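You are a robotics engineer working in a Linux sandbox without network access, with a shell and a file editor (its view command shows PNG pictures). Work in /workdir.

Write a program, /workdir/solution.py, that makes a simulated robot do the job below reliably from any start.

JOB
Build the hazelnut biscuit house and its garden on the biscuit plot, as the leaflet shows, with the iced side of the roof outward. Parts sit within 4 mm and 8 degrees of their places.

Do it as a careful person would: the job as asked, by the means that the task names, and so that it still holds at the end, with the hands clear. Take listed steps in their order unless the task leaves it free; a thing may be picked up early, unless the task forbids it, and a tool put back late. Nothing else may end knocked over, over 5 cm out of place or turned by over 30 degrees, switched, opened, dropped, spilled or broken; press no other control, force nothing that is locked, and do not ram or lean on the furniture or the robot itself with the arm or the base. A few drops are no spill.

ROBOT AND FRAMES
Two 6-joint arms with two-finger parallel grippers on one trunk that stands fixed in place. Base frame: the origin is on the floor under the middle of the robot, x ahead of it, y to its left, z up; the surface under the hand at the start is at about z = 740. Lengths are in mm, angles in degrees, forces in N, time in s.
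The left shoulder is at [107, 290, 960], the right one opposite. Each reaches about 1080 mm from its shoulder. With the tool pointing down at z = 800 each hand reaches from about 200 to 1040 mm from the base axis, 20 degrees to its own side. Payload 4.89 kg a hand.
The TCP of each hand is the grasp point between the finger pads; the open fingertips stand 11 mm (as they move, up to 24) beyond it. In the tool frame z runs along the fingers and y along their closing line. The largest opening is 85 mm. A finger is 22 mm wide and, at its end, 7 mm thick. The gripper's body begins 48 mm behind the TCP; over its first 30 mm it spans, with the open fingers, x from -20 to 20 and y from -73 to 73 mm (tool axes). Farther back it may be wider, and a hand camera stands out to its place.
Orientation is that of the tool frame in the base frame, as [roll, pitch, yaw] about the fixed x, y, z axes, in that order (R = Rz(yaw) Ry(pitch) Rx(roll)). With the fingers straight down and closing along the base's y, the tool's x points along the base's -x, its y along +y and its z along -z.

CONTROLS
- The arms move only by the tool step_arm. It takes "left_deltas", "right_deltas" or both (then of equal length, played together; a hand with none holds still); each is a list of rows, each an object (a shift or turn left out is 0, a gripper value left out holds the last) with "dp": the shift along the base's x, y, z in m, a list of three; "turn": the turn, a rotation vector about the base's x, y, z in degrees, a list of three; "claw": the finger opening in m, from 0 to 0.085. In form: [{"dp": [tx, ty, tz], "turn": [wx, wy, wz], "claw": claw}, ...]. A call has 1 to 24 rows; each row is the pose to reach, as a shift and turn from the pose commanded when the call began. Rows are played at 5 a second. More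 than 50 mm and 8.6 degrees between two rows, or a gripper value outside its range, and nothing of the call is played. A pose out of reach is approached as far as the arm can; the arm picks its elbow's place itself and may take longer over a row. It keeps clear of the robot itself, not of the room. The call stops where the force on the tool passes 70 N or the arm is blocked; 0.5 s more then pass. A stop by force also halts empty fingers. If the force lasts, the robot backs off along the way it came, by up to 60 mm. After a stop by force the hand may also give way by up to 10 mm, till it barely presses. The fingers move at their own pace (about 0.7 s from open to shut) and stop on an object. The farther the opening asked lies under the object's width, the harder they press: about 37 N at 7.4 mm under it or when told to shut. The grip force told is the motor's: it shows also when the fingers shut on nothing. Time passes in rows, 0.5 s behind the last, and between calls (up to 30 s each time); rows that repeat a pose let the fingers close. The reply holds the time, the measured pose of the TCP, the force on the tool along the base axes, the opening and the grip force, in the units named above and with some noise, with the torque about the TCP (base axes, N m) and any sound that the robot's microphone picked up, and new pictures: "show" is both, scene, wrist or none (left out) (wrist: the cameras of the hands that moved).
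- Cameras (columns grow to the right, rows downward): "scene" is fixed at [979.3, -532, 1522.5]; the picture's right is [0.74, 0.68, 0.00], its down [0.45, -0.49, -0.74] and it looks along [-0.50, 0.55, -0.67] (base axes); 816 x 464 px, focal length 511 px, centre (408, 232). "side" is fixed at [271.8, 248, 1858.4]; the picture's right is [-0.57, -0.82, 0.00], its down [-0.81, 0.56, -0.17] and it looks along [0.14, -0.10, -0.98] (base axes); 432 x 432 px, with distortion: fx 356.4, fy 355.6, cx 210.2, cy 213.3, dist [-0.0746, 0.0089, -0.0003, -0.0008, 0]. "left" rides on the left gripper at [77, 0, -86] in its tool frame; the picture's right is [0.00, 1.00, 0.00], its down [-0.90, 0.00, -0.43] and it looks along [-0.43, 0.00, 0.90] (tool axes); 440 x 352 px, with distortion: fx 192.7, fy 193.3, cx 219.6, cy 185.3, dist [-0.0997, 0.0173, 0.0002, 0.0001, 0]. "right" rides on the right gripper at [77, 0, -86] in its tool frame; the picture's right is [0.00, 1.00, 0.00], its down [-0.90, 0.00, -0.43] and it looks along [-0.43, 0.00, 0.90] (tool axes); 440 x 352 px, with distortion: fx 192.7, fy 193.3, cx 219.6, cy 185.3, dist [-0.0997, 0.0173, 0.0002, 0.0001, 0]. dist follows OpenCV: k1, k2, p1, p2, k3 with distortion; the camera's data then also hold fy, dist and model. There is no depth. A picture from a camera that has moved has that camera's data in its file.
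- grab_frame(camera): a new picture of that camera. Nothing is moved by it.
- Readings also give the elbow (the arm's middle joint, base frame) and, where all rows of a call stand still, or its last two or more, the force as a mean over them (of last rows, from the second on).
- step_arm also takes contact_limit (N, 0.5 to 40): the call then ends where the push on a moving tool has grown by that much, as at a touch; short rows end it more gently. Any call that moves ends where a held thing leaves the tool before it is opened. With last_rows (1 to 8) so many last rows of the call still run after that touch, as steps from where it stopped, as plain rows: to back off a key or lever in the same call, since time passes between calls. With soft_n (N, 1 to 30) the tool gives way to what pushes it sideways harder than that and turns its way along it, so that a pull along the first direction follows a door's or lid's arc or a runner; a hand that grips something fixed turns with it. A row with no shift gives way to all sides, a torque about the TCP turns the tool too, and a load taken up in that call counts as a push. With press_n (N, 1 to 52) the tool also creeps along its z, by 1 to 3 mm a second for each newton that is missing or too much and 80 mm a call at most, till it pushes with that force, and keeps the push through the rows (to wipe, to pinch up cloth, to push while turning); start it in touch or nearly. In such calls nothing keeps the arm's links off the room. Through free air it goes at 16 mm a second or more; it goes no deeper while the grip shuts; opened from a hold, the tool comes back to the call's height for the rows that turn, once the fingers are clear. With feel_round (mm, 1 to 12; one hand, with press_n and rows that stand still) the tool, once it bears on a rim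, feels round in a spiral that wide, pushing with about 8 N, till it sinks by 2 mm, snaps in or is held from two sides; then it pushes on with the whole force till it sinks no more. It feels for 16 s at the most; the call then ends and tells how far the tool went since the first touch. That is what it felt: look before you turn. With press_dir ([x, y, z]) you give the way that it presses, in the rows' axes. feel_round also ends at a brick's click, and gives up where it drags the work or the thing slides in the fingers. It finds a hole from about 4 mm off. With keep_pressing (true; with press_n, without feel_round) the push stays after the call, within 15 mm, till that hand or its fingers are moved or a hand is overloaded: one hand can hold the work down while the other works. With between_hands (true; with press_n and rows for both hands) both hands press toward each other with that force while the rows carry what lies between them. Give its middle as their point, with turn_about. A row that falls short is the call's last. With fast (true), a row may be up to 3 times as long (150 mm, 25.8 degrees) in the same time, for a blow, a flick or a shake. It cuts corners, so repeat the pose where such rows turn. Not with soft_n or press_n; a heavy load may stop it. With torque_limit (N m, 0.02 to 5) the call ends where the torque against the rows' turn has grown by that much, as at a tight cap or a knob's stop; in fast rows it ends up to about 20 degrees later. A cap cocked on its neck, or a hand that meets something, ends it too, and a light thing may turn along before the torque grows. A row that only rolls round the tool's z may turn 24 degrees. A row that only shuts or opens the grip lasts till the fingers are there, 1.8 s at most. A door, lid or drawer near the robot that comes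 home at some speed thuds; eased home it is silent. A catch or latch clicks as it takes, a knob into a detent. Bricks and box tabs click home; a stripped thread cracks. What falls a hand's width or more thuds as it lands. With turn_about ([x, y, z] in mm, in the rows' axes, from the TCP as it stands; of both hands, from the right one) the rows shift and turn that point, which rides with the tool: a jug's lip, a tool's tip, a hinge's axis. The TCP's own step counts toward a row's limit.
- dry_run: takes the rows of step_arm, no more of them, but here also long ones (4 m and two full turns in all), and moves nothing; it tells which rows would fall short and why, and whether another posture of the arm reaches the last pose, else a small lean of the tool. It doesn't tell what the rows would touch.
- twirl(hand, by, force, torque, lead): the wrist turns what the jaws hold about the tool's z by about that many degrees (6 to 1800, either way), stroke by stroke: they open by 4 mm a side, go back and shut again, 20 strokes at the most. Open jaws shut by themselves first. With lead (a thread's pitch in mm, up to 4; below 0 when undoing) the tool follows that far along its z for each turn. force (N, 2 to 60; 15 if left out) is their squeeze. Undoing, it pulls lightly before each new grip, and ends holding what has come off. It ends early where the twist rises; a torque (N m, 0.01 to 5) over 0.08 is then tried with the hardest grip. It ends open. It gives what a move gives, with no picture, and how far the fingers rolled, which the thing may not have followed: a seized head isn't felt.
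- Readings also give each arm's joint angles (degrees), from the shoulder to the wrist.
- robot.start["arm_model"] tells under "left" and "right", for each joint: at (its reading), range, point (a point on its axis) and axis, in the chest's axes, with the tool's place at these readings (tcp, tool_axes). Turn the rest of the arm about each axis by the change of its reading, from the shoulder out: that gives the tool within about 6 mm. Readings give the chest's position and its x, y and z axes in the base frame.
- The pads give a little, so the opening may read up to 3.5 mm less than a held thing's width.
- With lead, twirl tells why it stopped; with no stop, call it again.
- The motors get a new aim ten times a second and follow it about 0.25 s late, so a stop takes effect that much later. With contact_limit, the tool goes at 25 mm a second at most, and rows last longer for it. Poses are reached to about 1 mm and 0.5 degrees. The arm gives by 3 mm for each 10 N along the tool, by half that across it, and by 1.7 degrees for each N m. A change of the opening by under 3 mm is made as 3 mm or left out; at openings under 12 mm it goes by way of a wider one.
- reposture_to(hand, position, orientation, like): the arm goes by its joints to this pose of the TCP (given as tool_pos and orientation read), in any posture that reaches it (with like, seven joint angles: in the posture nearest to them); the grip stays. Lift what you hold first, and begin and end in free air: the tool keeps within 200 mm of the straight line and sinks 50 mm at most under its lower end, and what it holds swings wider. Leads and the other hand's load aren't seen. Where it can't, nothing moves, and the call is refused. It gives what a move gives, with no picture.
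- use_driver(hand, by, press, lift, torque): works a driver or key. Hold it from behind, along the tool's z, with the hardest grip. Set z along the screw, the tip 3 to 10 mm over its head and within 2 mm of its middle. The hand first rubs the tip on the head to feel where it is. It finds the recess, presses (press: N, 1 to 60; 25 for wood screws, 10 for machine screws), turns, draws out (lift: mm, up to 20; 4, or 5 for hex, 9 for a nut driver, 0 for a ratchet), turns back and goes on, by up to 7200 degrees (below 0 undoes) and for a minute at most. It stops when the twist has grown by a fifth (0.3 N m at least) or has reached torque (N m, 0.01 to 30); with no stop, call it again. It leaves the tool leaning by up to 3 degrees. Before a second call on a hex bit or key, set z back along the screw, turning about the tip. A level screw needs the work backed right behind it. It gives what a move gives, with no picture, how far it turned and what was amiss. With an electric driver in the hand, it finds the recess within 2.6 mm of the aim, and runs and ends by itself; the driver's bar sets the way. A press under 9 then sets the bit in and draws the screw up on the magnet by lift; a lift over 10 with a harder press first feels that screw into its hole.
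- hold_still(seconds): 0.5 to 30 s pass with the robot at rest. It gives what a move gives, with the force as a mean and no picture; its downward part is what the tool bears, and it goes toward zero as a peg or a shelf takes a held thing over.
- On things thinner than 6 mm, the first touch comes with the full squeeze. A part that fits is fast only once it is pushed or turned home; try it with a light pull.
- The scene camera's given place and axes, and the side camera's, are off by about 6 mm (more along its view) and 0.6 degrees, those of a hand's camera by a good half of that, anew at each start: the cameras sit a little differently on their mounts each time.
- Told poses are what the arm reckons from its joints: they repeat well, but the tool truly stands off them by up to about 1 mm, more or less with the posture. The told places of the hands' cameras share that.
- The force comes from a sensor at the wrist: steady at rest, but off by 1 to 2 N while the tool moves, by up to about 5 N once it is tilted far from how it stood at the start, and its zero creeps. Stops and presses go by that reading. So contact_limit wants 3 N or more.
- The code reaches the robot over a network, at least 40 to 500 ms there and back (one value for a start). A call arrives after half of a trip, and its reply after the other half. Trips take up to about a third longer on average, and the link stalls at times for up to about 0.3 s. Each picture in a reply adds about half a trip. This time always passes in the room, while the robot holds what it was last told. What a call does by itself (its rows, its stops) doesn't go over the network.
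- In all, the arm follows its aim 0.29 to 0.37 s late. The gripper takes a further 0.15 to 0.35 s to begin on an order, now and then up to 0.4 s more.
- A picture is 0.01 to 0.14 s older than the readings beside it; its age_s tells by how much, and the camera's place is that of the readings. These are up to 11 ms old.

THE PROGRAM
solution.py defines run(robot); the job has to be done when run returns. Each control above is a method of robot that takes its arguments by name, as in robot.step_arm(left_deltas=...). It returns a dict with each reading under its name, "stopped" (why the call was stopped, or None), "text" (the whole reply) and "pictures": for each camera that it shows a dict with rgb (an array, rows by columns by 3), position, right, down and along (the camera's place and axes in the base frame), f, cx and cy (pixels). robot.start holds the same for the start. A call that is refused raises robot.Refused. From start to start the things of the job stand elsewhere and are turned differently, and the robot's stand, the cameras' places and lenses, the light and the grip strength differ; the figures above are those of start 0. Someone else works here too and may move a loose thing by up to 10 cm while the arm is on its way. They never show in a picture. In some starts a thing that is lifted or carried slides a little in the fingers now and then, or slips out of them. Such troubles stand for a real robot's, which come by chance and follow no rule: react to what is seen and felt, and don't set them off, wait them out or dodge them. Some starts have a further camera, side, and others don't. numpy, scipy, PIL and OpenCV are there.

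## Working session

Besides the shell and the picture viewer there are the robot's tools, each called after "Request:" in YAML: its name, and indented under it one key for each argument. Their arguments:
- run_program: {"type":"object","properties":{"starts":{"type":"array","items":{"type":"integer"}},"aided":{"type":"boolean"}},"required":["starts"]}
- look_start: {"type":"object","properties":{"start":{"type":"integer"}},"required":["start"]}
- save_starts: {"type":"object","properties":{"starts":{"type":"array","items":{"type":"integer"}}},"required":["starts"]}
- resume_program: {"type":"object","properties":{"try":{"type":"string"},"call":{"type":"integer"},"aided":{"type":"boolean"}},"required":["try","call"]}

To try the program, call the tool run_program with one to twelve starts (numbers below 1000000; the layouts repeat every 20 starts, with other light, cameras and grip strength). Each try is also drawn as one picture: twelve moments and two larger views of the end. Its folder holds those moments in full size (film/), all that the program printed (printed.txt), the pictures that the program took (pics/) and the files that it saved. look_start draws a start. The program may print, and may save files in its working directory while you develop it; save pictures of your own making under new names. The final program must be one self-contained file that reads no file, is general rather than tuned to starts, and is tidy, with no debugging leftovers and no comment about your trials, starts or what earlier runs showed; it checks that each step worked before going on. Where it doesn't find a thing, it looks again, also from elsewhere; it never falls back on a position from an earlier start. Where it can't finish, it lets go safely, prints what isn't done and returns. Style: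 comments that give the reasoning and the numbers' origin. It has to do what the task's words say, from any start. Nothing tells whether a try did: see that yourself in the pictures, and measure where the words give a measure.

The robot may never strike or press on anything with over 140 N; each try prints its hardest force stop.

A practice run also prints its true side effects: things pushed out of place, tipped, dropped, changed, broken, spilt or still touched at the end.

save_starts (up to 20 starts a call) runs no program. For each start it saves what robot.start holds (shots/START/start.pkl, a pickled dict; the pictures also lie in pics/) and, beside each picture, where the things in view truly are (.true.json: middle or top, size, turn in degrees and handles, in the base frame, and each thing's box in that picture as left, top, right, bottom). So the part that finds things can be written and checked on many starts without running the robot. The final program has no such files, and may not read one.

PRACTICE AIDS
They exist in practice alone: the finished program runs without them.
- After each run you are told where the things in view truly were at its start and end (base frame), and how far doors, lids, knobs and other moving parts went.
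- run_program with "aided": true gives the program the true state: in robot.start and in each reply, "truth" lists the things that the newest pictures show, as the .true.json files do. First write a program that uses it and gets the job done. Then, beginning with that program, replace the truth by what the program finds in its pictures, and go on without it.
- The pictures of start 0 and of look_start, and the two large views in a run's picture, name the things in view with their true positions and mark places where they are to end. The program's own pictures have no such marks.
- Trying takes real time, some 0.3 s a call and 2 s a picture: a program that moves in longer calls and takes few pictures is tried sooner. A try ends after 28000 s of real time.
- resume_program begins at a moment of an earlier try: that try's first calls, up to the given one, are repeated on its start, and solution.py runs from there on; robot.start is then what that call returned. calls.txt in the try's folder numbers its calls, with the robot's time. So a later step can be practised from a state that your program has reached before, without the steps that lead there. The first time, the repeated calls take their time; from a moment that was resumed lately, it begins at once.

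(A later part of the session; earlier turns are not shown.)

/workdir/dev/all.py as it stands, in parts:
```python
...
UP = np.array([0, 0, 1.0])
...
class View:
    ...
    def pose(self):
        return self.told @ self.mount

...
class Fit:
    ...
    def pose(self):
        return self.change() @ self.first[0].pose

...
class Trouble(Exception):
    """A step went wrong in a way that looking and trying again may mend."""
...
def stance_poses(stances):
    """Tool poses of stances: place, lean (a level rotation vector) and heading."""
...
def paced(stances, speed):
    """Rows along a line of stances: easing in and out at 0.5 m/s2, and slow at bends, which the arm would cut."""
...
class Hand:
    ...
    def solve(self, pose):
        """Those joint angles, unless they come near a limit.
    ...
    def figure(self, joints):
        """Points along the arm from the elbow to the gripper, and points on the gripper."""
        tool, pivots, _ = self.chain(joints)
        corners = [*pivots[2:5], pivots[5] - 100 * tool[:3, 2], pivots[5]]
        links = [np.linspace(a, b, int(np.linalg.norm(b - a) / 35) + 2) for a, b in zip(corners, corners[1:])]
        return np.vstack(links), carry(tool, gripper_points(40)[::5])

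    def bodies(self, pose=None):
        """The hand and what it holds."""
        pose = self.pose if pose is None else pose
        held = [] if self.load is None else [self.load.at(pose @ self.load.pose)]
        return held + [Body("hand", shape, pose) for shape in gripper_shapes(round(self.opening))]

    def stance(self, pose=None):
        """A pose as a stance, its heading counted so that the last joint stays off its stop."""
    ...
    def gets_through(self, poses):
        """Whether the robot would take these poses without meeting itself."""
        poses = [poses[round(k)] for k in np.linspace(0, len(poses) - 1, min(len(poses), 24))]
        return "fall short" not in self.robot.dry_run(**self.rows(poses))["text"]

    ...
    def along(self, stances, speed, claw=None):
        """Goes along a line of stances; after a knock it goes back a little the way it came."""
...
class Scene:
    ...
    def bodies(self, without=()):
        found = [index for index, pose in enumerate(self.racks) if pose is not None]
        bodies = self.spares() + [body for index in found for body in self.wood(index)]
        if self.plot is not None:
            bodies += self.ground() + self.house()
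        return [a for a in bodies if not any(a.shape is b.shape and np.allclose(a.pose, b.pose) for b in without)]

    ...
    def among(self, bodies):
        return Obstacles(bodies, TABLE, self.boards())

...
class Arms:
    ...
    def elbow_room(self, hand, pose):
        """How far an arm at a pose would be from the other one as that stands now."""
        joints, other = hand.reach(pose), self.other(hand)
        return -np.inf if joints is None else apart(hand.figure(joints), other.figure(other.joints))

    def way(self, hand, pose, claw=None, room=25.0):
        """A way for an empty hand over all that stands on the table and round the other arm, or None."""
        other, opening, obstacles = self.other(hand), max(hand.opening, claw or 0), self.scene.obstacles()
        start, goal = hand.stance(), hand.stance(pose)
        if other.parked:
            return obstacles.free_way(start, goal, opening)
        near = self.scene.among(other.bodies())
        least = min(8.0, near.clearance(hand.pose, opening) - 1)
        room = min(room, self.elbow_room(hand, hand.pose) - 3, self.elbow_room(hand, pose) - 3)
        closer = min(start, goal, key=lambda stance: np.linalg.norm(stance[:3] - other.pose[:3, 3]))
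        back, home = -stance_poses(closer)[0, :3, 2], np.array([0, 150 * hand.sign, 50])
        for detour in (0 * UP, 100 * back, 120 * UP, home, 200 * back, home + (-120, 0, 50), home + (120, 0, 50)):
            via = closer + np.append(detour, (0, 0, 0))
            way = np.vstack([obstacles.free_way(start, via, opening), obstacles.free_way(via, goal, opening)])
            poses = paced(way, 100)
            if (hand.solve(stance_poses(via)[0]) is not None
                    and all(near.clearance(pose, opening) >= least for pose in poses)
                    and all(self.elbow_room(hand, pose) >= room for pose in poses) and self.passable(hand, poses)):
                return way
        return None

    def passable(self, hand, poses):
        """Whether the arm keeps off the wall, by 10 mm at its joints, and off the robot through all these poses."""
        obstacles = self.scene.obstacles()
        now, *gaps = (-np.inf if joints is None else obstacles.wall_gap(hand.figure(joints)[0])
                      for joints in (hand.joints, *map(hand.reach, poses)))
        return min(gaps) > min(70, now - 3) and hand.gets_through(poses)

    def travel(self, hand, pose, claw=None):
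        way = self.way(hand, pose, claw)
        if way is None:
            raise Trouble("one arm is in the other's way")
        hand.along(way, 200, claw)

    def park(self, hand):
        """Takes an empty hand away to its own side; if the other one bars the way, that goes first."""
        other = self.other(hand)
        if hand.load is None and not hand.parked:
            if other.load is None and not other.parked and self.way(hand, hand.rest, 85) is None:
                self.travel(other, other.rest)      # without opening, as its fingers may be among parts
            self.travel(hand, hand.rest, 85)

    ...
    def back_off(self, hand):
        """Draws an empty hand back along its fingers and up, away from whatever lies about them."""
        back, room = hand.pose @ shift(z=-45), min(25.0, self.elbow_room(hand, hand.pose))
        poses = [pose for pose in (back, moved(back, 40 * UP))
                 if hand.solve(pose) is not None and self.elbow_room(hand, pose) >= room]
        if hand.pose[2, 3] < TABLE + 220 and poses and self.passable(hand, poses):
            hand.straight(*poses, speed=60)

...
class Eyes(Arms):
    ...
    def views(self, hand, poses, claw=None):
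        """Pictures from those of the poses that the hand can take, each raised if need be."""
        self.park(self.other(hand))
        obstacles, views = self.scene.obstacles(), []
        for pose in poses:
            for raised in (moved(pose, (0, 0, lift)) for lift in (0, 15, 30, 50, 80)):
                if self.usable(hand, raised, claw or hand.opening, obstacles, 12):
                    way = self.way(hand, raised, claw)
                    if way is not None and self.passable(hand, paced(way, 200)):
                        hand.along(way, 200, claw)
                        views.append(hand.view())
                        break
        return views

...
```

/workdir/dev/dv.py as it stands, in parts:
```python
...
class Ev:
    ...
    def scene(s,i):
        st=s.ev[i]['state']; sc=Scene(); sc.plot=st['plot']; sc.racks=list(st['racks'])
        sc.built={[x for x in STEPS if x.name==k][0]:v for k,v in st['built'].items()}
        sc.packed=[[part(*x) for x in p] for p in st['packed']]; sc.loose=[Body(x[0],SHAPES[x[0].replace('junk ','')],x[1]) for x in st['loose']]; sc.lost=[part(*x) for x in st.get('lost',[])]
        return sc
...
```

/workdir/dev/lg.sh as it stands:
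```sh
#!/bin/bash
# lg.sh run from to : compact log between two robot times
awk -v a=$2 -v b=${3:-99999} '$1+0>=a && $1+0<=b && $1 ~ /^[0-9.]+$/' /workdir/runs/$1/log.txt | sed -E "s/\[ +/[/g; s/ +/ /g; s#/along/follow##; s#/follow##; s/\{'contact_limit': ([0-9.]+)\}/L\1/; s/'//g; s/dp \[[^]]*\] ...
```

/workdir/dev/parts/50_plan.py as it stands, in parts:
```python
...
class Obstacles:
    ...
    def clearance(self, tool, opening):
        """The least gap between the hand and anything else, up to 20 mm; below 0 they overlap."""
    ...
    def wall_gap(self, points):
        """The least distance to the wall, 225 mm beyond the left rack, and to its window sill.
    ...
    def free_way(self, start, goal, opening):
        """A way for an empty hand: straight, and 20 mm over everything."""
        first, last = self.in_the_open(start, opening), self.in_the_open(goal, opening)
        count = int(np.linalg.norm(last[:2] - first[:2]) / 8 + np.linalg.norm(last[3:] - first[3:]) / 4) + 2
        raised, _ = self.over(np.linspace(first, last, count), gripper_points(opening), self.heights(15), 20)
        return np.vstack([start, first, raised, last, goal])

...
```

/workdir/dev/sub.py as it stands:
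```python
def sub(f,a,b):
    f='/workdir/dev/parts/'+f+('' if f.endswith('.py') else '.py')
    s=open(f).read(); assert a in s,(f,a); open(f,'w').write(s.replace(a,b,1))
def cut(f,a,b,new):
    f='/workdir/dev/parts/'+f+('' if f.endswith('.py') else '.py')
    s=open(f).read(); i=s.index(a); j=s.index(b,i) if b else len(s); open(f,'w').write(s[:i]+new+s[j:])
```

```bash
cd /workdir/dev; cat parts/78_choose.py; grep -n "def free_way" -A75 parts/50_plan.py
```

```text
# ----------------------------------------------------------------------------- choosing holds

TIP_GAP = 5.0                                       # the opening with which the fingertips press on a part to slide it
Hold = collections.namedtuple("Hold", "merit hand grasp tool")


def best_first(holds):
    return sorted(holds, key=lambda hold: -hold.merit)


class Planner(Eyes):
    """Chooses among holds by merit, of which one point is worth about a millimetre more room for the fingers."""

    def __init__(self, robot):
        super().__init__(robot)
        self.failed = []                            # tool poses at which picking or placing has failed

    def failures(self, tool):
        """How often a hold much like this one has failed."""
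        return sum(abs(tool - old)[:3, :3].max() < 0.15 and np.linalg.norm((tool - old)[:3, 3]) < 8
                   for old in self.failed)

    def placings(self, step, fallen=()):
        """The holds that fit at a part's place, with room to let go."""
        scene, holds, grasps = self.scene, [], placing_grasps(step)
        if fallen and step.kind not in RODS:        # as it lies, it may have to be taken at a slant
            grasps += [Grasp(pinch.pose, pinch.width, pinch.merit - 8, pinch.open - pinch.width)
                       for pinch in face_pinches(step.kind) + edge_pinches(step.kind)]
        target, obstacles = part(step.kind, scene.plot @ step.release), scene.obstacles(fallen)
        for grasp, flip in itertools.product(grasps, symmetries(target)):
            tool = target.pose @ flip @ grasp.pose
            if tool[2, 2] > -0.5:
                continue
            room = min(obstacles.clearance(tool @ shift(z=-back), grasp.width + slack)
                       for back, slack in ((0, 0), (0, step.slack), (30, step.slack)))
            eye = carry(inverse(scene.plot) @ tool, (90, 0, 0))     # over the plot it sees more of it
            for hand in self.hands:
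                if room >= 0 and self.usable(hand, tool, grasp.width, obstacles, 0):
                    merit = (grasp.merit + min(room, 4) - np.linalg.norm(eye[:2]) / 100
                             - 12 * tool[:3, 2] @ target.pose[:3, 2] - 3 * self.failures(tool)
                             - hand.strain(tool, moved(tool, (0, 0, step.entry + 45))))
                    holds += [Hold(merit, hand, grasp, tool)] * bool(np.isfinite(merit))
        return best_first(holds)

    def picks(self, body, grasps):
        """The holds, of those given with their turned twins, that fit on a part where it is: (given, hold)."""
        obstacles, picks = self.scene.obstacles([body]), []
        for given, flip in itertools.product(grasps, symmetries(body)):
            grasp = given.turned(flip)
            tool = body.pose @ grasp.pose
            if tool[2, 2] > -0.45 or obstacles.clearance(tool, grasp.width) < 0.3:
                continue
            down, *above = (obstacles.clearance(grasp.backed(tool, by), grasp.open) for by in (0, 4, 18, 35))
            if min(down, *above) < 0.3:
                continue
            for hand in self.hands:
                if self.usable(hand, tool, grasp.open, obstacles, 0):
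                    merit = (min(*above, 4) - 3 * self.failures(tool) + hand.sign * tool[1, 3] / 200
                             - hand.strain(tool, grasp.backed(tool, 60)))
                    picks += [(given, Hold(merit, hand, grasp, tool))] * bool(np.isfinite(merit))
        return picks

    def direct(self, bodies, placings):
        """The best spare part that one hand can both pick and place: (part, pick, placing), or None."""
        choices = []
        for body in bodies:
            for given, pick in self.picks(body, list(dict.fromkeys(placing.grasp for placing in placings))):
                for placing in (p for p in placings if p.grasp is given and p.hand is pick.hand):
                    way = pick.hand.stance(placing.tool) - pick.hand.stance(pick.tool)
                    effort = (np.linalg.norm(way[:2]) + 3 * abs(way[5])) / 200
                    choices.append((placing.merit + pick.merit - effort, body, pick, placing))
        return max(choices, key=lambda choice: choice[0])[1:] if choices else None

    def rescues(self, body):
        """All holds that fit on a fallen part."""
        return best_first(pick._replace(merit=pick.merit + pick.grasp.merit - 4 * pick.tool[2, 2])
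                          for _, pick in self.picks(body, rescue_grasps(body.kind)))

    def lifting(self, hand, rise):
        """The shift that takes a gripped part out from under an eave or the like, so that it can go on straight up."""
        obstacles, points = self.scene.obstacles(), carry(hand.held.pose, hand.load.shape.points)

        def merit(by):                              # room counts up to 4 mm, an overlap four times over
            gap = min(obstacles.clearance(moved(hand.pose, by), hand.opening),
                      *(other.distance(points + by).min() for other in obstacles.bodies))
            return min(4, gap, 4 * gap)

        def room(way):
            return (sum(merit(unit(way) * by) for by in (5, 12, 22)) + merit(way) - np.linalg.norm(way[:2]) / 20
                    + 2 * min(merit(way + UP * up) for up in range(8, 120, 8)))

        slants = [-hand.pose[:3, 2]] + [unit(np.append(aside, 1)) for aside in ring(0, 0, 1, 8) + ring(0, 0, 2, 8)]
        ways = [UP * rise] + [slant * length for slant in slants for length in (rise, rise + 25)]
        return max((way for way in ways if hand.solve(moved(hand.pose, way)) is not None), key=room, default=UP * rise)

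    def roomy_poses(self, body, offsets, headings):
        """Poses of a part laid flat at some offsets, the roomiest first and at least 25 mm apart."""
        scene, options, kept = self.scene, [], []
        obstacles = scene.among(scene.bodies([body]) + [part(scene.step.kind, scene.plot @ scene.step.place)])
        for heading in headings:
            flat = turned_about_centre(laid_flat(body), (0, 0, heading))
            levels, costs = obstacles.crowding(carry(flat.pose, thinned(body.shape.core, 150)) + offsets[:, None])
            lifts = levels - carry(flat.pose, body.shape.points)[:, 2].min()
            costs = costs + np.linalg.norm(offsets, axis=1) / 30 + abs(heading) / 45
            options += [(costs[k], moved(flat.pose, offsets[k] + UP * lifts[k])) for k in np.argsort(costs)[:150]]
        for _, pose in sorted(options, key=lambda option: option[0]):
            if all(np.linalg.norm(np.hstack(between(pose, other))) > 25 for other in kept):
                kept.append(pose)
        return kept

    def would_serve(self, body, pose, placings):
        """Whether a fallen part could be picked up and placed if it lay at another pose."""
        actual, body.pose = body.pose, pose
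        choice = self.relay(body, self.rescues(body), placings) or self.direct([body], placings)
        body.pose = actual
        return choice is not None

    def clearing(self, body, picks, placings):
        """How to put a cramped part back in its rack or at a roomy spot: (pick, the tool's pose there), or None."""
        obstacles = self.scene.obstacles([body])
        slots = [slot.pose @ flip for slot in self.scene.slots(body.kind) for flip in symmetries(body)
                 if all(other.distance(carry(slot.pose, slot.shape.core)).min() > 0 for other in obstacles.bodies)]
        spots = self.roomy_poses(body, grid(span(300, 10), span(300, 10), [0]), (0, -45, 45, -90, 90))
        for pose in slots + spots[:20]:
            for pick in picks[:20]:
                tool = pose @ pick.grasp.pose
                if (tool[2, 2] < -0.45 and self.usable(pick.hand, tool, pick.grasp.open, obstacles, 0)
                        and pick.hand.strain(tool) < 4):
                    if self.would_serve(body, pose, placings):
                        return pick, tool
                    break
        return None

    def sliding(self, body, placings):
        """How shut fingers can press on a part and slide it to a better spot: (hand, tool, shift), or None."""
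        obstacles, everything = self.scene.obstacles([body]), self.scene.obstacles()
        core, rim = (carry(body.pose, thinned(points, 150)) for points in (body.shape.core, body.shape.points))
        offsets = np.array([(x, y, 0) for radius in (20, 45, 75, 110) for x, y in ring(0, 0, radius, 24)])
        swept = rim + UP + offsets[:, None, None] * np.linspace(0, 1, 20)[:, None, None]
        gaps = np.array([other.distance(swept).min(2) for other in obstacles.bodies])
        free = (gaps > np.minimum(gaps[..., :1], 0) - 0.8).all((0, 2))
        # If it is hemmed in all round, a short drag may still change how it lies.
        poses = self.roomy_poses(body, offsets[free] if free.any() else offsets[:24] / 2, (0,))[:10]
        spots = core[np.argsort(np.linalg.norm(core - core.mean(0), axis=1))[np.array([0, 1, 3, 6]) * len(core) // 10]]
        leans = [(0, 0)] + ring(0, 0, 25, 8) + ring(0, 0, 45, 8)
        for pose in sorted(poses, key=lambda pose: not self.would_serve(body, pose, placings)):
            by = (body.at(pose).centre - body.centre) * (1, 1, 0)
            # Best with the fingers side by side to the way, so that a rod lies between their tips.
            headings = np.degrees(np.arctan2(by[1], by[0])) + np.array([0, 180, 90, -90, 45, -45])
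            for lean, spot, heading, hand in itertools.product(leans, spots, headings, self.hands):
                tool = stance_poses([*spot, *lean, heading])[0] @ shift(z=-SHUT_TIP - 6)
                if (all(self.usable(hand, moved(tool, by * share), TIP_GAP, obstacles, 1) for share in (0, 0.3, 0.6, 1))
                        and everything.clearance(tool @ shift(z=-12), TIP_GAP) > 0 and hand.strain(tool) < 4):
                    return hand, tool, by
        return None

    def patting(self, roof, step):
        """How shut fingers can press on a roof panel that sits too high on its pegs: (hand, tool), or None."""
        place, obstacles = self.scene.plot @ step.place, self.scene.obstacles([roof])
        x, y, z = carry(inverse(place), roof.centre)
        if roof.pose[:3, 1] @ place[:3, 1] < np.cos(np.radians(15)) or np.hypot(x, z) > 4 or y > step.entry + 6:
            return None
        # Between the gables, where it stands out most; the tool's pose is that at which it would be home.
        spots = carry(place, grid([-28, 28], [3.5], [-15, 20]))
        spot = spots[np.argmin(carry(inverse(roof.pose), spots)[:, 1])]
        for lean, heading, hand in itertools.product((35, 20), range(0, 360, 45), self.hands):
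            tool = stance_poses([*spot, *unit(np.cross(UP, place[:3, 1]))[:2] * lean, heading])[0] @ shift(z=-SHUT_TIP)
            if (self.usable(hand, tool @ shift(z=-5), TIP_GAP, obstacles, 3)
                    and hand.strain(tool, tool @ shift(z=-45)) < 4):
                return hand, tool
        return None

    def relay(self, body, picks, placings):
        """How one hand picks up a fallen part and the other takes it over: (pick, give, take, placing), or None."""
        pairs = [(pick, placing.grasp.turned(flip), placing) for pick in picks[:60] for placing in placings[:150]
                 for flip in symmetries(body) if pick.hand is not placing.hand]
        pairs = [(pick, grasp, placing) for pick, grasp, placing in pairs
                 if -0.75 < pick.grasp.pose[:3, 2] @ grasp.pose[:3, 2] < 0.7]        # 45 to 140 degrees apart
        pairs.sort(key=lambda pair: -pair[0].merit - pair[2].merit / 2)
        room = functools.lru_cache(None)(room_beside)
        for least in (6, 3):
            fitting = (pair for pair in pairs[:4000] if room(pair[0].grasp, pair[1]) >= least)
            for pick, grasp, placing in itertools.islice(fitting, 12):
                pose = self.meeting(body, pick, grasp, placing)
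                if pose is not None:
                    return (pick, pick._replace(tool=pose @ pick.grasp.pose),
                            Hold(0, placing.hand, grasp, pose @ grasp.pose), placing)
        return None

    def meeting(self, body, pick, grasp, placing):
        """The part's pose for a handover: low over a free spot, each hand leaning in from its own side."""
        giver, taker, obstacles = pick.hand, placing.hand, self.scene.obstacles([body])
        heights, hazard = obstacles.heights(15), obstacles.hazards()
        a, b = pick.grasp.pose[:3, 2], grasp.pose[:3, 2]
        middle, across = unit(a + b), unit(a - b)
        own = frame(body.shape.centre, np.c_[across, np.cross(middle, across), middle])
        upright = frame(axes=[[0, taker.sign, 0], [taker.sign, 0, 0], [0, 0, -1]])
        outline = thinned(body.shape.points, 80)
        cloud = np.vstack([outline] + [carry(g.pose, gripper_points(g.open)[::4]) for g in (pick.grasp, grasp)])
        spots, options = grid(np.arange(380, 760, 40), span(400, 40), [0]), []
        for roll, pitch, yaw in itertools.product(span(15, 15), span(20, 20), span(70, 35)):
            pose = turn(z=yaw) @ turn(roll) @ turn(y=pitch) @ upright @ inverse(own)
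            points = carry(pose, cloud) + spots[:, None]
            cells = obstacles.cells(points)
            lifts = (heights[cells] + 22 - points[..., 2]).max(1)
            costs = ((lifts + points[:, :80, 2].min(1) - TABLE) / 25 + hazard[cells][:, :80].mean(1)
                     + cdist(spots[:, :2], [pick.tool[:2, 3], placing.tool[:2, 3]]).sum(1) / 300
                     + (abs(roll) + abs(pitch) + abs(yaw) / 2) / 40)
            options += [(costs[k], moved(pose, spots[k] + (0, 0, lifts[k]))) for k in np.argsort(costs)[:30]]
        for _, pose in sorted(options, key=lambda option: option[0])[:500:2]:
            give, take = pose @ pick.grasp.pose, pose @ grasp.pose
            if (giver.strain(give) < 3 and taker.strain(take) < 3
                    and apart(giver.figure(giver.solve(give)), taker.figure(taker.solve(take))) > 20
                    and all(self.usable(hand, tool @ shift(z=-back), 40, obstacles, 8)
                            for hand, tool in ((giver, give), (taker, take)) for back in (0, 100))
                    and self.can_meet(giver, give, taker, take)):
                return pose
        return None

    def can_meet(self, giver, give, taker, take):
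        """Asks the robot whether its parked arms can come to these poses, one after the other."""
        def line(hand, pose):
            return list(stance_poses(np.linspace(hand.stance(), hand.stance(pose), 9)[1:]))

        first = line(giver, give) + [give] * 9
        second = [taker.pose] * 8 + line(taker, take @ shift(z=-100)) + [take]
        return "fall short" not in self.robot.dry_run(**giver.rows(first), **taker.rows(second))["text"]


def room_beside(give, take):
    """The least gap between two hands on one part, as the one comes and the other leaves."""
    def gap(standing, width, moving, ways):
        hand = [Body("hand", shape, standing.pose) for shape in gripper_shapes(round(width))]
        near = Obstacles(hand, -1e4, np.zeros((1, 3)))
        return min(near.clearance(moving.backed(moving.pose, by), moving.open) for by in ways)

    least = gap(give, give.width, take, (0,))
    return least if least < 3 else min(least, gap(give, give.width, take, (15, 35)),
                                       gap(take, take.width, give, (0, 12, 30)))

105:    def free_way(self, start, goal, opening):
106-        """A way for an empty hand: straight, and 20 mm over everything."""
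107-        first, last = self.in_the_open(start, opening), self.in_the_open(goal, opening)
108-        count = int(np.linalg.norm(last[:2] - first[:2]) / 8 + np.linalg.norm(last[3:] - first[3:]) / 4) + 2
109-        raised, _ = self.over(np.linspace(first, last, count), gripper_points(opening), self.heights(15), 20)
110-        return np.vstack([start, first, raised, last, goal])
111-
112-    def margins(self):
113-        """For each place, how far it lies inside the boards' common outline; there surely is table under that."""
114-        inside = np.zeros((400, 600), np.uint8)
115-        cv2.fillConvexPoly(inside, cv2.convexHull(np.c_[self.cells(self.boards)[::-1]].astype(np.int32)), 1)
116-        return cv2.distanceTransform(inside, cv2.DIST_L2, 3) * self.CELL
117-
118-    def hazards(self):
119-        """For each place, how bad it is if a part falls there: among others, or near the table's edge."""
120-        return 2.0 * (self.heights(24) > self.table + 32) + 4 * np.exp(-self.margins() / 25)
121-
122-    def crowding(self, points):
123-        """For each set of points of a flat part: the level that it would lie at, and how badly it would lie."""
124-        cells = self.cells(points)
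125-        under = self.heights(0)[cells]
126-        level = under.max(1)
127-        hemmed = sum(np.minimum(self.heights(margin)[cells].max(1) - level, 25) for margin in (16, 35)) / 2
128-        return level, (hemmed + level - np.percentile(under, 35, axis=1) + (level - self.table) / 10
129-                       + 100 * (self.margins()[cells] == 0).mean(1))
130-
131-    def low_way(self, hand, pose):
132-        """A way for a hand with a part: short and low, over the boards and not over other parts.
133-
134-        A part that slips then only topples where it can be picked up again.  It goes just so
135-        high that it leaves the fingers before it lands, lest it be dragged along.
136-        """
137-        start, goal = hand.stance(), hand.stance(pose)
138-        own = thinned(carry(hand.load.pose, hand.load.shape.points), 150)
139-        cloud = np.vstack([own + (0, 0, max(hand.depth - 10, 3)), gripper_points(hand.opening)])
140-        heights, hazard = self.heights(8), self.hazards()
141-
142-        def way(corners, turning, count):
143-            run = np.append(0, np.cumsum(np.linalg.norm(np.diff(corners, axis=0), axis=1) + 1e-3))
144-            share = np.linspace(0, 1, count)
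145-            turned = np.clip((share - turning[0]) / (turning[1] - turning[0]), 0, 1)
146-            stances = start + turned[:, None] * (goal - start)
147-            stances[:, :2] = np.array([np.interp(share * run[-1], run, c) for c in corners.T]).T
148-            stances[1:-1, 2] = self.table
149-            return self.over(stances, cloud, heights, 15)
150-
151-        def cost(choice):
152-            stances, points = way(*choice, 36)
153-            steps, points = np.diff(stances, axis=0), points[1:, :len(own)]
154-            time = np.maximum(np.linalg.norm(steps[:, :3], axis=1), 4 * np.linalg.norm(steps[:, 3:], axis=1))
155-            risk = 1 + (points[..., 2].min(1) - self.table) / 40 + hazard[self.cells(points)].mean(1)
156-            return time @ risk + (stances[0, 2] - start[2] + stances[-1, 2] - goal[2]) * risk.max()
157-
158-        # It may leave along its row in the rack, come in from any side, and turn early or late.
159-        lane = unit(stance_poses(start)[0, :2, 0])
160-        lane *= np.sign(lane @ (goal - start)[:2])
161-        exits = [start[:2] + lane * length for length in (0, 70, 140, 210)]
162-        entries = [goal[:2]] + [goal[:2] + offset for radius in (80, 170) for offset in ring(0, 0, radius, 8)]
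163-        ways = [np.array([start[:2], a, b, goal[:2]]) for a in exits for b in entries]
164-        ways = sorted(ways, key=lambda corners: cost((corners, (0.3, 0.9))))[:7] + ways[:1]
165-        choices = sorted(itertools.product(ways, [(0, 1), (0.3, 0.9), (0.2, 0.6), (0.5, 1), (0, 0.4)]), key=cost)
166-        for most, choice in itertools.product((6, 100), choices):
167-            stances = way(*choice, 140)[0]
168-            poses = stance_poses(stances[np.linspace(0, 139, 20).astype(int)])
169-            if hand.strain(*poses) < most and (most > 6 or hand.gets_through(poses)):
170-                return np.vstack([start, stances, goal])
171-        raise Trouble("there is no way within reach")
172-
173-
174-# ----------------------------------------------------------------------------- grasps
175-
176-SHUT_TIP = fingertip(7)
177-GAPE = 14.0                                 # how much wider than a part the jaws come down on it
178-RODS = {"post": 12.0, "roll": 12.0, "chimney": 18.0}
179-
180-
```

```bash
cd /workdir/dev; grep -n "passable" parts/*.py; cat > /tmp/ed.py <<'E'
from sub import *
cut('70_move','    def way(self','    def park(self','''    def way(self, hand, pose, claw=None, room=25.0):
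        """A way for an empty hand over all that stands on the table and round the rest of the robot, or None."""
        other, opening, obstacles = self.other(hand), max(hand.opening, claw or 0), self.scene.obstacles()
        start, goal = hand.stance(), hand.stance(pose)
        direct = obstacles.free_way(start, goal, opening)
        if other.parked and hand.gets_through(paced(direct, 100)):
            return direct
        near = self.scene.among(other.bodies())
        least = min(8.0, near.clearance(hand.pose, opening) - 1)
        room = min(room, self.elbow_room(hand, hand.pose) - 3, self.elbow_room(hand, pose) - 3)
        closer = min(start, goal, key=lambda stance: np.linalg.norm(stance[:3] - other.pose[:3, 3]))
        back, home = -stance_poses(closer)[0, :3, 2], np.array([0, 150 * hand.sign, 50])
        detours = (0 * UP, 100 * back, 120 * UP, home, 200 * back, home + (-120, 0, 50), home + (120, 0, 50))
        vias = [closer + np.append(detour, (0, 0, 0)) for detour in detours if not other.parked]
        # With its wrist close to the trunk, a hand gets on only if it is first set upright farther ahead.
        vias += [end * (1, 1, 1, 0, 0, 1) + (ahead, 0, 100, 0, 0, 0) for ahead in (60, 160) for end in (start, goal)]
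        for via in (via for via in vias if hand.solve(stance_poses(via)[0]) is not None):
            way = np.vstack([obstacles.free_way(start, via, opening), obstacles.free_way(via, goal, opening)])
            poses = paced(way, 100)
            if (all(near.clearance(pose, opening) >= least and self.elbow_room(hand, pose) >= room for pose in poses)
                    and self.off_wall(hand, poses) and hand.gets_through(poses)):
                return way
        return None

    def off_wall(self, hand, poses):
        """Whether the arm keeps off the wall through all these poses, by 10 mm at its joints."""
        obstacles = self.scene.obstacles()
        now, *gaps = (-np.inf if joints is None else obstacles.wall_gap(hand.figure(joints)[0])
                      for joints in (hand.joints, *map(hand.reach, poses)))
        return min(gaps) > min(70, now - 3)

    def travel(self, hand, pose, claw=None):
        way = self.way(hand, pose, claw)
        if way is None:
            raise Trouble("the robot is in its own way")
        hand.along(way, 200, claw)

''')
sub('70_move','and poses and self.passable(hand, poses):','and poses and self.off_wall(hand, poses) and hand.gets_through(poses):')
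sub('75_look','self.passable(hand, paced(way, 200))','self.off_wall(hand, paced(way, 200))')
E
./py /tmp/ed.py; sed -n 75,104p parts/50_plan.py; cat rs.py; cat extra.py; cat mk.sh
```

```text
parts/70_move.py:47:                    and all(self.elbow_room(hand, pose) >= room for pose in poses) and self.passable(hand, poses)):
parts/70_move.py:51:    def passable(self, hand, poses):
parts/70_move.py:82:        if hand.pose[2, 3] < TABLE + 220 and poses and self.passable(hand, poses):
parts/75_look.py:15:                    if way is not None and self.passable(hand, paced(way, 200)):
        # The boards' points lie too far apart to cover them.
        tops = [carry(body.pose, np.c_[body.shape.loops[0], np.full(4, body.shape.high)])
                for body in self.bodies if body.shape.radius > 150]
        for top in sorted(tops, key=lambda top: top[0, 2]):
            cv2.fillConvexPoly(heights, np.c_[self.cells(top)[::-1]].astype(np.int32), float(top[0, 2]))
        np.maximum.at(heights, self.cells(points), points[:, 2])
        size = 2 * round(margin / self.CELL) + 1
        return cv2.dilate(heights, cv2.getStructuringElement(cv2.MORPH_ELLIPSE, (size, size)))

    def over(self, stances, cloud, heights, gap):
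        """The stances raised till a cloud of tool points clears the heights, climbing 1 in 1 at most."""
        poses = stance_poses(stances)
        points = cloud @ np.swapaxes(poses[:, :3, :3], 1, 2) + poses[:, None, :3, 3]
        need = stances[:, 2] + np.maximum((heights[self.cells(points)] + gap - points[..., 2]).max(1), 0)
        steps = np.diff(stances, axis=0)
        run = np.append(0, np.cumsum(np.linalg.norm(steps[:, :2], axis=1) + np.linalg.norm(steps[:, 3:], axis=1) / 2))
        raised = stances.copy()
        raised[:, 2] = (need[None] - abs(run[:, None] - run[None])).max(1)
        return raised, points + (raised - stances)[:, None, :3]

    def in_the_open(self, stance, opening):
        """A stance, drawn back along the fingers till nothing overhangs the hand."""
        pose = stance_poses(stance)[0]
        least = min(self.clearance(pose, opening), 4) - 1
        for back in range(0, 120, 15):
            tool = pose @ shift(z=-back)
            if all(self.clearance(moved(tool, UP * up), opening) >= least for up in range(0, 120, 15)):
                return np.r_[tool[:3, 3], stance[3:]]
        return stance

# rs.py case [n steps] : builds a program that goes on from a recorded picture
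import sys,base64,zlib,os
from dv import *
r,i=sys.argv[1].split(':'); i=int(i); r=r.replace('s','_start'); E=retint(Ev(r)); e=E.ev[i]; n=int(sys.argv[2]) if len(sys.argv)>2 else 1
blob=base64.b85encode(zlib.compress(pickle.dumps(dict(state=e['state'],step=e['step'],readings=e['readings'],model=E.start['arm_model'])))).decode()
open('ex_resume.py','w').write('''import base64,zlib
SAVED=pickle.loads(zlib.decompress(base64.b85decode(%r)))
_init=Arms.__init__
def init(b,robot):
    robot.start={**SAVED['readings'],**robot.start,'arm_model':SAVED['model']}; _init(b,robot)
Arms.__init__=init
def survey(b):
    st=SAVED['state']; sc=b.scene; sc.plot=st['plot']; sc.racks=list(st['racks'])
    sc.built={[x for x in STEPS if x.name==k][0]:v for k,v in st['built'].items()}
    sc.packed=[[part(*x) for x in p] for p in st['packed']]; sc.loose=[Body(x[0],SHAPES[x[0].replace('junk ','')],x[1]) for x in st['loose']]; sc.lost=[part(*x) for x in st['lost']][:1]
    for h,m,t,l in zip(b.hands,st['mounts'],st['tints'],st['loads']): h.mount=m; h.tint=t; h.load=l and part(*l); h.home=h.pose
    b.hands[1].rest_at(np.clip(sc.boards()[:,1].max()+65,390,430))
    k=[x.name for x in STEPS].index(SAVED['step']); STEPS[:]=[x for j,x in enumerate(STEPS) if x in sc.built or k<=j<k+%d]; STATE['step']=SAVED['step']
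Eyes.survey=survey
'''%(blob,n))
os.system('./mk.sh dev ex_resume.py'); print(r,'call',e['call'])
# simulated drops
DROP_P=0.55; FIRST=0
_rng=np.random.default_rng(int.from_bytes(os.urandom(4),'little')); SCHED={'t':None,'done':set()}
def _plan_drop(b,step):
    SCHED['t']=None
    if step.name not in SCHED['done']:
        SCHED['done'].add(step.name)
        if _rng.random()<DROP_P: SCHED['t']=_rng.uniform(0.6,7.0)
patch(Builder,'build',before=_plan_drop)
_follow=Hand.follow
def follow(self,poses,claw=None,**options):
    if self.load is None or SCHED['t'] is None or 'let_go' in callers(5): return _follow(self,poses,claw,**options)
    t=len(poses)*.2*(0.4 if options else 1)
    if t<SCHED['t']:
        SCHED['t']-=t; return _follow(self,poses,claw,**options)
    k=int(SCHED['t']/t*len(poses)); SCHED['t']=None; w=self.opening
    if k>20:
        if not _follow(self,poses[:k-4],claw,**options): return False
        poses=poses[k-4:]; k=4
    rows=self.rows(poses[:k+3]); key=self.side+'_deltas'
    for r in rows[key][max(k-1,0):]: r['claw']=min(w+4,85)/1000
    log('NOTE SIMULATED DROP',callers(4),k,len(poses))
    self.readings.update(self.robot.step_arm(**rows,**options))
    body,self.load=self.held,None
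    self.fingers(w+5)
    raise Astray(f"the {body.kind} slipped out of the fingers", body)
Hand.follow=follow
NEEDS={'wall':('doorway gable','window gable','roof','roll'),'doorway gable':('roof','roll'),'window gable':('roof','roll'),'roof':('roll',),'foot':('crown',)}
_work=Builder.work
def work(b):
    for _ in range(2):
        s=b.scene
        try: _work(b)
        except Stuck: pass
        todo=[x for x in STEPS if x not in s.built]
        if not todo: return
        log('NOTE GIVEN UP',todo[0].name); STATE.setdefault('given',[]).append(todo[0].name)
        for x in todo:
            if x is todo[0] or x.kind in NEEDS.get(todo[0].kind,()): STEPS.remove(x)
        for x in s.loose: x.kind='junk '+x.kind if 'junk' not in x.kind else x.kind
        s.lost.clear(); SCHED['t']=None
        try: b.free_hands()
        except Trouble: pass
        s.lost.clear()
Builder.work=work
#!/bin/bash
# mk.sh dev [extra file]: program + logging wrapper ; mk.sh : the program alone
cd /workdir/dev
if [ "$1" = dev ]; then (cat parts/*.py; sed "/^#EXTRA/r ${2:-/dev/null}" wrap.py) > ../solution.py; else cat parts/*.py > ../solution.py; fi
python3 -m py_compile ../solution.py && wc -l ../solution.py
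```

```bash
cd /workdir/dev; ./py rs.py 049s529:80 2
```

```text
2730 ../solution.py
049_start529 call 355
```

Request:
resume_program:
  try: "049_start529"
  call: 358
  aided: true

```text
start 529: the program ran to its end; ended at 975 s after 209 calls; force stops 0; side effects: none; picture: runs/051_start529/film.png
truly, at the start (base frame, mm): biscuit plot middle [498.0, -70.0, 750.0], turned -90.0 degrees; biscuit wall middle [369.0, -391.0, 785.0], turned -89.0 degrees; window gable middle [624.0, -385.0, 808.0], turned -89.0 degrees; roof panel middle [522.0, -387.0, 796.0], turned 68.0 degrees; fir tree foot middle [574.0, 285.0, 775.0], turned -90.0 degrees; fir tree crown middle [625.0, 285.0, 786.0], turned -90.0 degrees; gate post middle [421.0, 315.0, 776.0], turned -90.0 degrees; biscuit wall middle [420.0, -389.0, 785.0], turned -89.0 degrees; doorway gable middle [573.0, -386.0, 808.0], turned -89.0 degrees; roof panel middle [471.0, -388.0, 796.0], turned 68.0 degrees; fir tree foot middle [574.0, 185.0, 775.0], turned -90.0 degrees; fir tree crown middle [625.0, 185.0, 786.0], turned -90.0 degrees; gate post middle [370.0, 315.0, 776.0], turned -90.0 degrees; biscuit fence middle [523.0, 285.0, 768.0], turned -90.0 degrees; biscuit fence middle [523.0, 185.0, 768.0], turned -90.0 degrees; biscuit fence middle [472.0, 285.0, 768.0], turned -90.0 degrees
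truly, at the end (base frame, mm): biscuit plot middle [498.0, -70.0, 750.0], turned -90.0 degrees; biscuit wall middle [512.0, -22.0, 788.0], turned 0.0 degrees; window gable middle [558.0, -71.0, 820.0], turned -90.0 degrees; roof panel middle [512.0, -32.0, 846.0], turned -90.0 degrees; fir tree foot middle [574.0, 285.0, 775.0], turned -90.0 degrees; fir tree crown middle [625.0, 285.0, 786.0], turned -90.0 degrees; gate post middle [421.0, 315.0, 776.0], turned -90.0 degrees; biscuit wall middle [512.0, -118.0, 788.0], turned 0.0 degrees; doorway gable middle [467.0, -70.0, 820.0], turned -90.0 degrees; roof panel middle [471.0, -388.0, 796.0], turned 73.0 degrees; fir tree foot middle [574.0, 185.0, 775.0], turned -90.0 degrees; fir tree crown middle [625.0, 185.0, 786.0], turned -90.0 degrees; gate post middle [370.0, 315.0, 776.0], turned -90.0 degrees; biscuit fence middle [523.0, 285.0, 768.0], turned -90.0 degrees; biscuit fence middle [523.0, 185.0, 768.0], turned -90.0 degrees; biscuit fence middle [472.0, 285.0, 768.0], turned -90.0 degrees
The house and its garden are built.
```

```bash
cd /workdir/dev; W=170 ./lg.sh 051_start529 0 9999 | grep -v "look_about\|picture" | head -70 | cut -c1-150; python notes.py '051*'
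```

```text
 653.9 ===== door
 653.9 #2 r views 3 -> [325.5 7.8 846.6] [-178.4 59.6 -133.6] F [3.3 -1.2 -0.8] w 21.6 0.1 
 661.7 #5 r views 5 -> [389. -56.1 847. ] [-178.4 59.6 -133.6] F [2.4 -1. -0.8] w 21.6 0.0 
 664.4 !!!!! TROUBLE the robot is in its own way
 664.4 NOTE Door: the robot is in its own way.
 664.4 #12 r free_hands/fingers 2 -> [388.9 -56. 847. ] [-178.4 59.6 -133.6] F [2.3 -1.1 -1.1] w 26.4 0.0 
 669.0 ===== door
 669.0 #15 r travel 23 -> [349.6 -429.8 1100.5] [179.8 -0.1 -179.9] F [-0.2 0.6 -0.1] w 85.2 0.0 
 680.4 #17 l views 24 -> [302.5 0.8 802.2] [168.7 -56. 58.8] F [1.1 2.1 0.5] w 21.2 0.0 
 686.5 #18 l views 3 -> [299.6 -20.8 786.2] [178.6 -59.3 47.1] F [1.7 1.8 0.5] w 21.2 0.1 
 687.9 #66 l views 4 -> [255.2 -2.4 796.1] [178.4 -59.3 47.3] F [1.1 1.7 0.1] w 21.2 0.1 
 712.9 #69 l travel 7 -> [362.2 -21. 802.7] [178.4 -59.8 47.1] F [1.5 1.3 0.9] w 21.2 0.1 
 716.1 #70 l close_on/feel 11 L4 -> [381.8 -0.7 786. ] [178.1 -59.3 47.3] F [0.8 1.7 -0.2] w 21.2 0.0 
 719.2 #71 l grip/fingers 2 -> [381.8 -0.8 786. ] [178.1 -59.3 47.3] F [0.8 1.7 -0.1] w 6.8 1.3 
 721.1 #72 l grip/fingers 2 -> [381.8 -0.8 786. ] [178.1 -59.3 47.3] F [0.8 1.7 -0.1] w 14.0 0.1 
 722.8 #73 l grip/fingers 2 -> [381.8 -0.8 786. ] [178.1 -59.3 47.3] F [0.7 1.8 0.1] w 6.8 1.6 
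 724.4 #74 l grip/fingers 2 -> [381.8 -0.8 786. ] [178.1 -59.3 47.3] F [0.8 1.9 -0.1] w 14.0 0.0 
 726.1 #75 l grip/fingers 2 -> [381.8 -0.8 786. ] [178.1 -59.3 47.3] F [0.6 1.8 -0.1] w 6.8 1.8 
 727.6 #76 l grip/fingers 2 -> [381.8 -0.8 786. ] [178.1 -59.3 47.3] F [0.8 1.7 -0.1] w 14.0 0.0 
 729.3 #77 l grip/fingers 2 -> [381.8 -0.8 786. ] [178.1 -59.3 47.4] F [0.8 1.8 0. ] w 6.8 19.7 
 731.2 #78 l straight 5 -> [381.6 -0.7 824.1] [178. -59.3 47.4] F [1. 1.2 -0.7] w 6.8 19.8 
 737.3 #80 l bring 24 -> [428.6 -47. 943.7] [178.4 30.1 177.1] F [0.9 1.1 -0.1] w 6.8 19.4 
 743.6 #81 l bring 7 -> [434.2 -49.3 838.4] [179.7 30.4 179.9] F [0.7 0.9 0.2] w 6.8 19.4 
 745.8 #83 l insert/feel 17 L3 -> [434.4 -48.9 798.4] [-179.8 30.2 -179.8] F [-0.1 1.3 0.6] w 6.8 19.1 
 750.7 #84 l let_go/fingers 2 -> [434.3 -48.9 798.4] [-179.8 30.2 -179.9] F [0.2 1.4 0.8] w 14.0 0.0 
 752.4 #85 l straight 6 -> [415.7 -48.9 830. ] [-179.8 30.2 -179.9] F [0.9 1.2 -0.4] w 14.0 0.0 
 754.5 #87 l views 6 -> [434.7 -93.7 918.2] [-179.8 30.2 -179.9] F [-0.1 1.7 -0.4] w 21.2 0.1 
 756.9 #90 l views 6 -> [434.3 -3.9 882.4] [-179.7 30.2 -179.8] F [0.4 0.5 0.9] w 21.2 0.0 
 759.8 ===== left roof panel
 759.8 #93 l travel 15 -> [350.2 409. 1100.2] [179.9 0. 179.9] F [-0.1 0.4 0. ] w 85.2 0.0 
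 765.0 #95 r views 15 -> [475.2 -354.5 899.5] [-179.8 0. -89.1] F [-0.3 0.4 0.2] w 20.8 0.0 
 769.2 #98 r views 5 -> [565.6 -351.9 899. ] [179.8 -0.1 -88.6] F [-0.3 -0.1 -0.3] w 20.8 0.0 
 772.0 icing 0.15
 772.0 #101 r travel 5 -> [519.9 -388.2 876.4] [180. 0.1 -89.1] F [-0.4 0.3 0.1] w 20.8 0.1 
 774.9 #102 r close_on/feel 11 L4 -> [520.6 -388.4 838.5] [-179.9 0.1 -89.1] F [-0.6 0.3 0.1] w 20.8 0.1 
 778.0 #103 r grip/fingers 2 -> [520.6 -388.4 838.5] [-180. 0.1 -88.6] F [-0.5 -0.3 0.2] w 6.8 3.2 
 779.7 #104 r grip/fingers 2 -> [520.9 -388.3 837.5] [-180. 0.1 -88.6] F [-0.5 0.1 -0.1] w 13.7 0.1 
 781.4 #105 r grip/fingers 2 -> [520.9 -388.3 837.5] [-180. 0.1 -88.6] F [-0.5 0.4 0.2] w 6.8 2.7 
 782.9 #106 r grip/fingers 2 -> [520.9 -388.3 837.5] [-180. 0.1 -88.6] F [-0.5 -0.1 0. ] w 14.0 0.1 
 784.4 #107 r grip/fingers 2 -> [520.9 -388.3 837.5] [-180. 0.1 -88.6] F [-0.6 0.2 0. ] w 6.8 1.9 
 785.8 #108 r grip/fingers 2 -> [520.9 -388.3 837.5] [-180. 0.1 -88.6] F [-0.8 0.2 -0.1] w 14.0 0.0 
 787.6 #109 r grip/fingers 2 -> [520.9 -388.3 837.5] [-180. 0.1 -88.6] F [-0.8 0. 0. ] w 6.8 2.6 
 789.3 #110 r grip/fingers 2 -> [520.9 -388.3 837.5] [-180. 0.1 -88.6] F [-0.3 0.5 0.2] w 14.0 0.0 
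 790.8 #111 r grip/fingers 2 -> [520.9 -388.3 837.5] [-180. 0.1 -88.6] F [-0.7 0.3 0. ] w 6.8 2.0 
 792.5 #112 r grip/fingers 2 -> [520.9 -388.3 837.5] [-180. 0.1 -88.6] F [-0.5 0.3 0. ] w 14.0 0.2 
 794.1 #113 r grip/fingers 2 -> [520.9 -388.3 837.5] [-179.9 0.1 -88.6] F [-0.3 0. 0. ] w 6.8 18.9 
 796.1 #114 r straight 5 -> [520.8 -388.3 882. ] [-179.8 0.1 -88.6] F [-0.1 0. -0.2] w 10.8 0.0 stopped in row 5 (right hand): the held thing left the
 798.0 !!!!! TROUBLE the roof slipped out of the fingers
 798.0 NOTE Left roof panel: the roof slipped out of the fingers.
 798.0 #115 r free_hands/fingers 2 -> [520.8 -388.3 881.9] [-179.9 0.1 -88.6] F [0. -0.2 -0.4] w 16.0 0.1 
 799.5 #117 r straight 9 -> [520.4 -388.1 966.8] [-179.9 0.1 -88.6] F [-0.1 0.3 -0.5] w 16.0 0.1 
 802.5 #119 r views 14 -> [562.6 -388.8 941.9] [180. -0.2 -179.9] F [-0.7 0.2 0. ] w 84.8 0.1 
 807.3 #122 r views 7 -> [562.8 -478.4 917.2] [150.1 0.2 179.8] F [0.7 0.9 -0.4] w 84.8 0.0 
 810.4 #125 r views 9 -> [648.1 -388.4 896.6] [-179.9 -29.9 -180. ] F [-0.1 1.4 0.8] w 84.8 0.0 
 813.9 #128 r views 8 -> [562.8 -297.1 918.3] [-150.1 -0.1 -180. ] F [-0.3 -0.2 0.1] w 84.8 0.1 
 817.1 #131 r views 9 -> [466.7 -387.5 937.6] [179.9 30.1 179.9] F [0.8 -0.8 -0.8] w 84.8 0.0 
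 820.6 #134 r views 8 -> [575.6 -389.3 888.2] [179.8 -0.1 179.9] F [-0.5 0.6 -0.1] w 84.8 0.2 
 830.6 #137 r views 14 -> [595. -385.6 874.9] [145.2 2.8 -130.7] F [0.9 1.3 0.4] w 84.8 0.0 
 835.2 #140 r views 15 -> [608. -357. 849.4] [-153.6 -23.7 174.7] F [-0.2 1.4 1.4] w 84.8 0.1 
 839.9 #143 r views 9 -> [502.5 -323.6 940. ] [-154. 23.9 -174.5] F [0.2 -0.8 -0.2] w 84.8 0.0 
 843.3 #146 r views 9 -> [502.5 -454.1 938.7] [153.9 24. 174.4] F [1.2 -0.3 -0.5] w 84.8 0.0 
 846.8 icing 0.25
 846.8 ===== left roof panel
 846.8 #149 r views 19 -> [474.4 -354.9 898.6] [-179.7 -0.3 -88.7] F [-0.4 0.1 0.1] w 21.2 0.0 
 876.5 #152 r views 5 -> [564.3 -352.4 898.9] [-179.9 0.3 -88.8] F [-0.5 0.4 -0.3] w 21.2 0.0 
 879.2 #155 r travel 5 -> [520. -389. 877.3] [-180. -0.2 -88.8] F [-0.3 0.4 -0.2] w 21.2 0.1 
 881.9 #156 r close_on/feel 13 L4 -> [520.5 -388.5 837.8] [-179.8 0.3 -88.8] F [-0.6 0.3 0.1] w 21.2 0.1 
 885.4 #157 r grip/fingers 2 -> [520.5 -388.5 837.7] [-179.8 0.3 -88.8] F [-0.3 0.3 0. ] w 6.8 0.8 
 887.1 #158 r grip/fingers 2 -> [520.5 -388.5 837.7] [-179.8 0.3 -88.8] F [-0.2 0.4 0.3] w 14.0 0.1 
 888.6 #159 r grip/fingers 2 -> [520.5 -388.5 837.7] [-179.8 0.3 -88.8] F [-0.3 0.3 0.1] w 6.8 1.8 
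051_start529
653 door: robot is in its own way
759 left roof panel: SLIP F18(z796 y0.0 e1) The house and its garden are built
```

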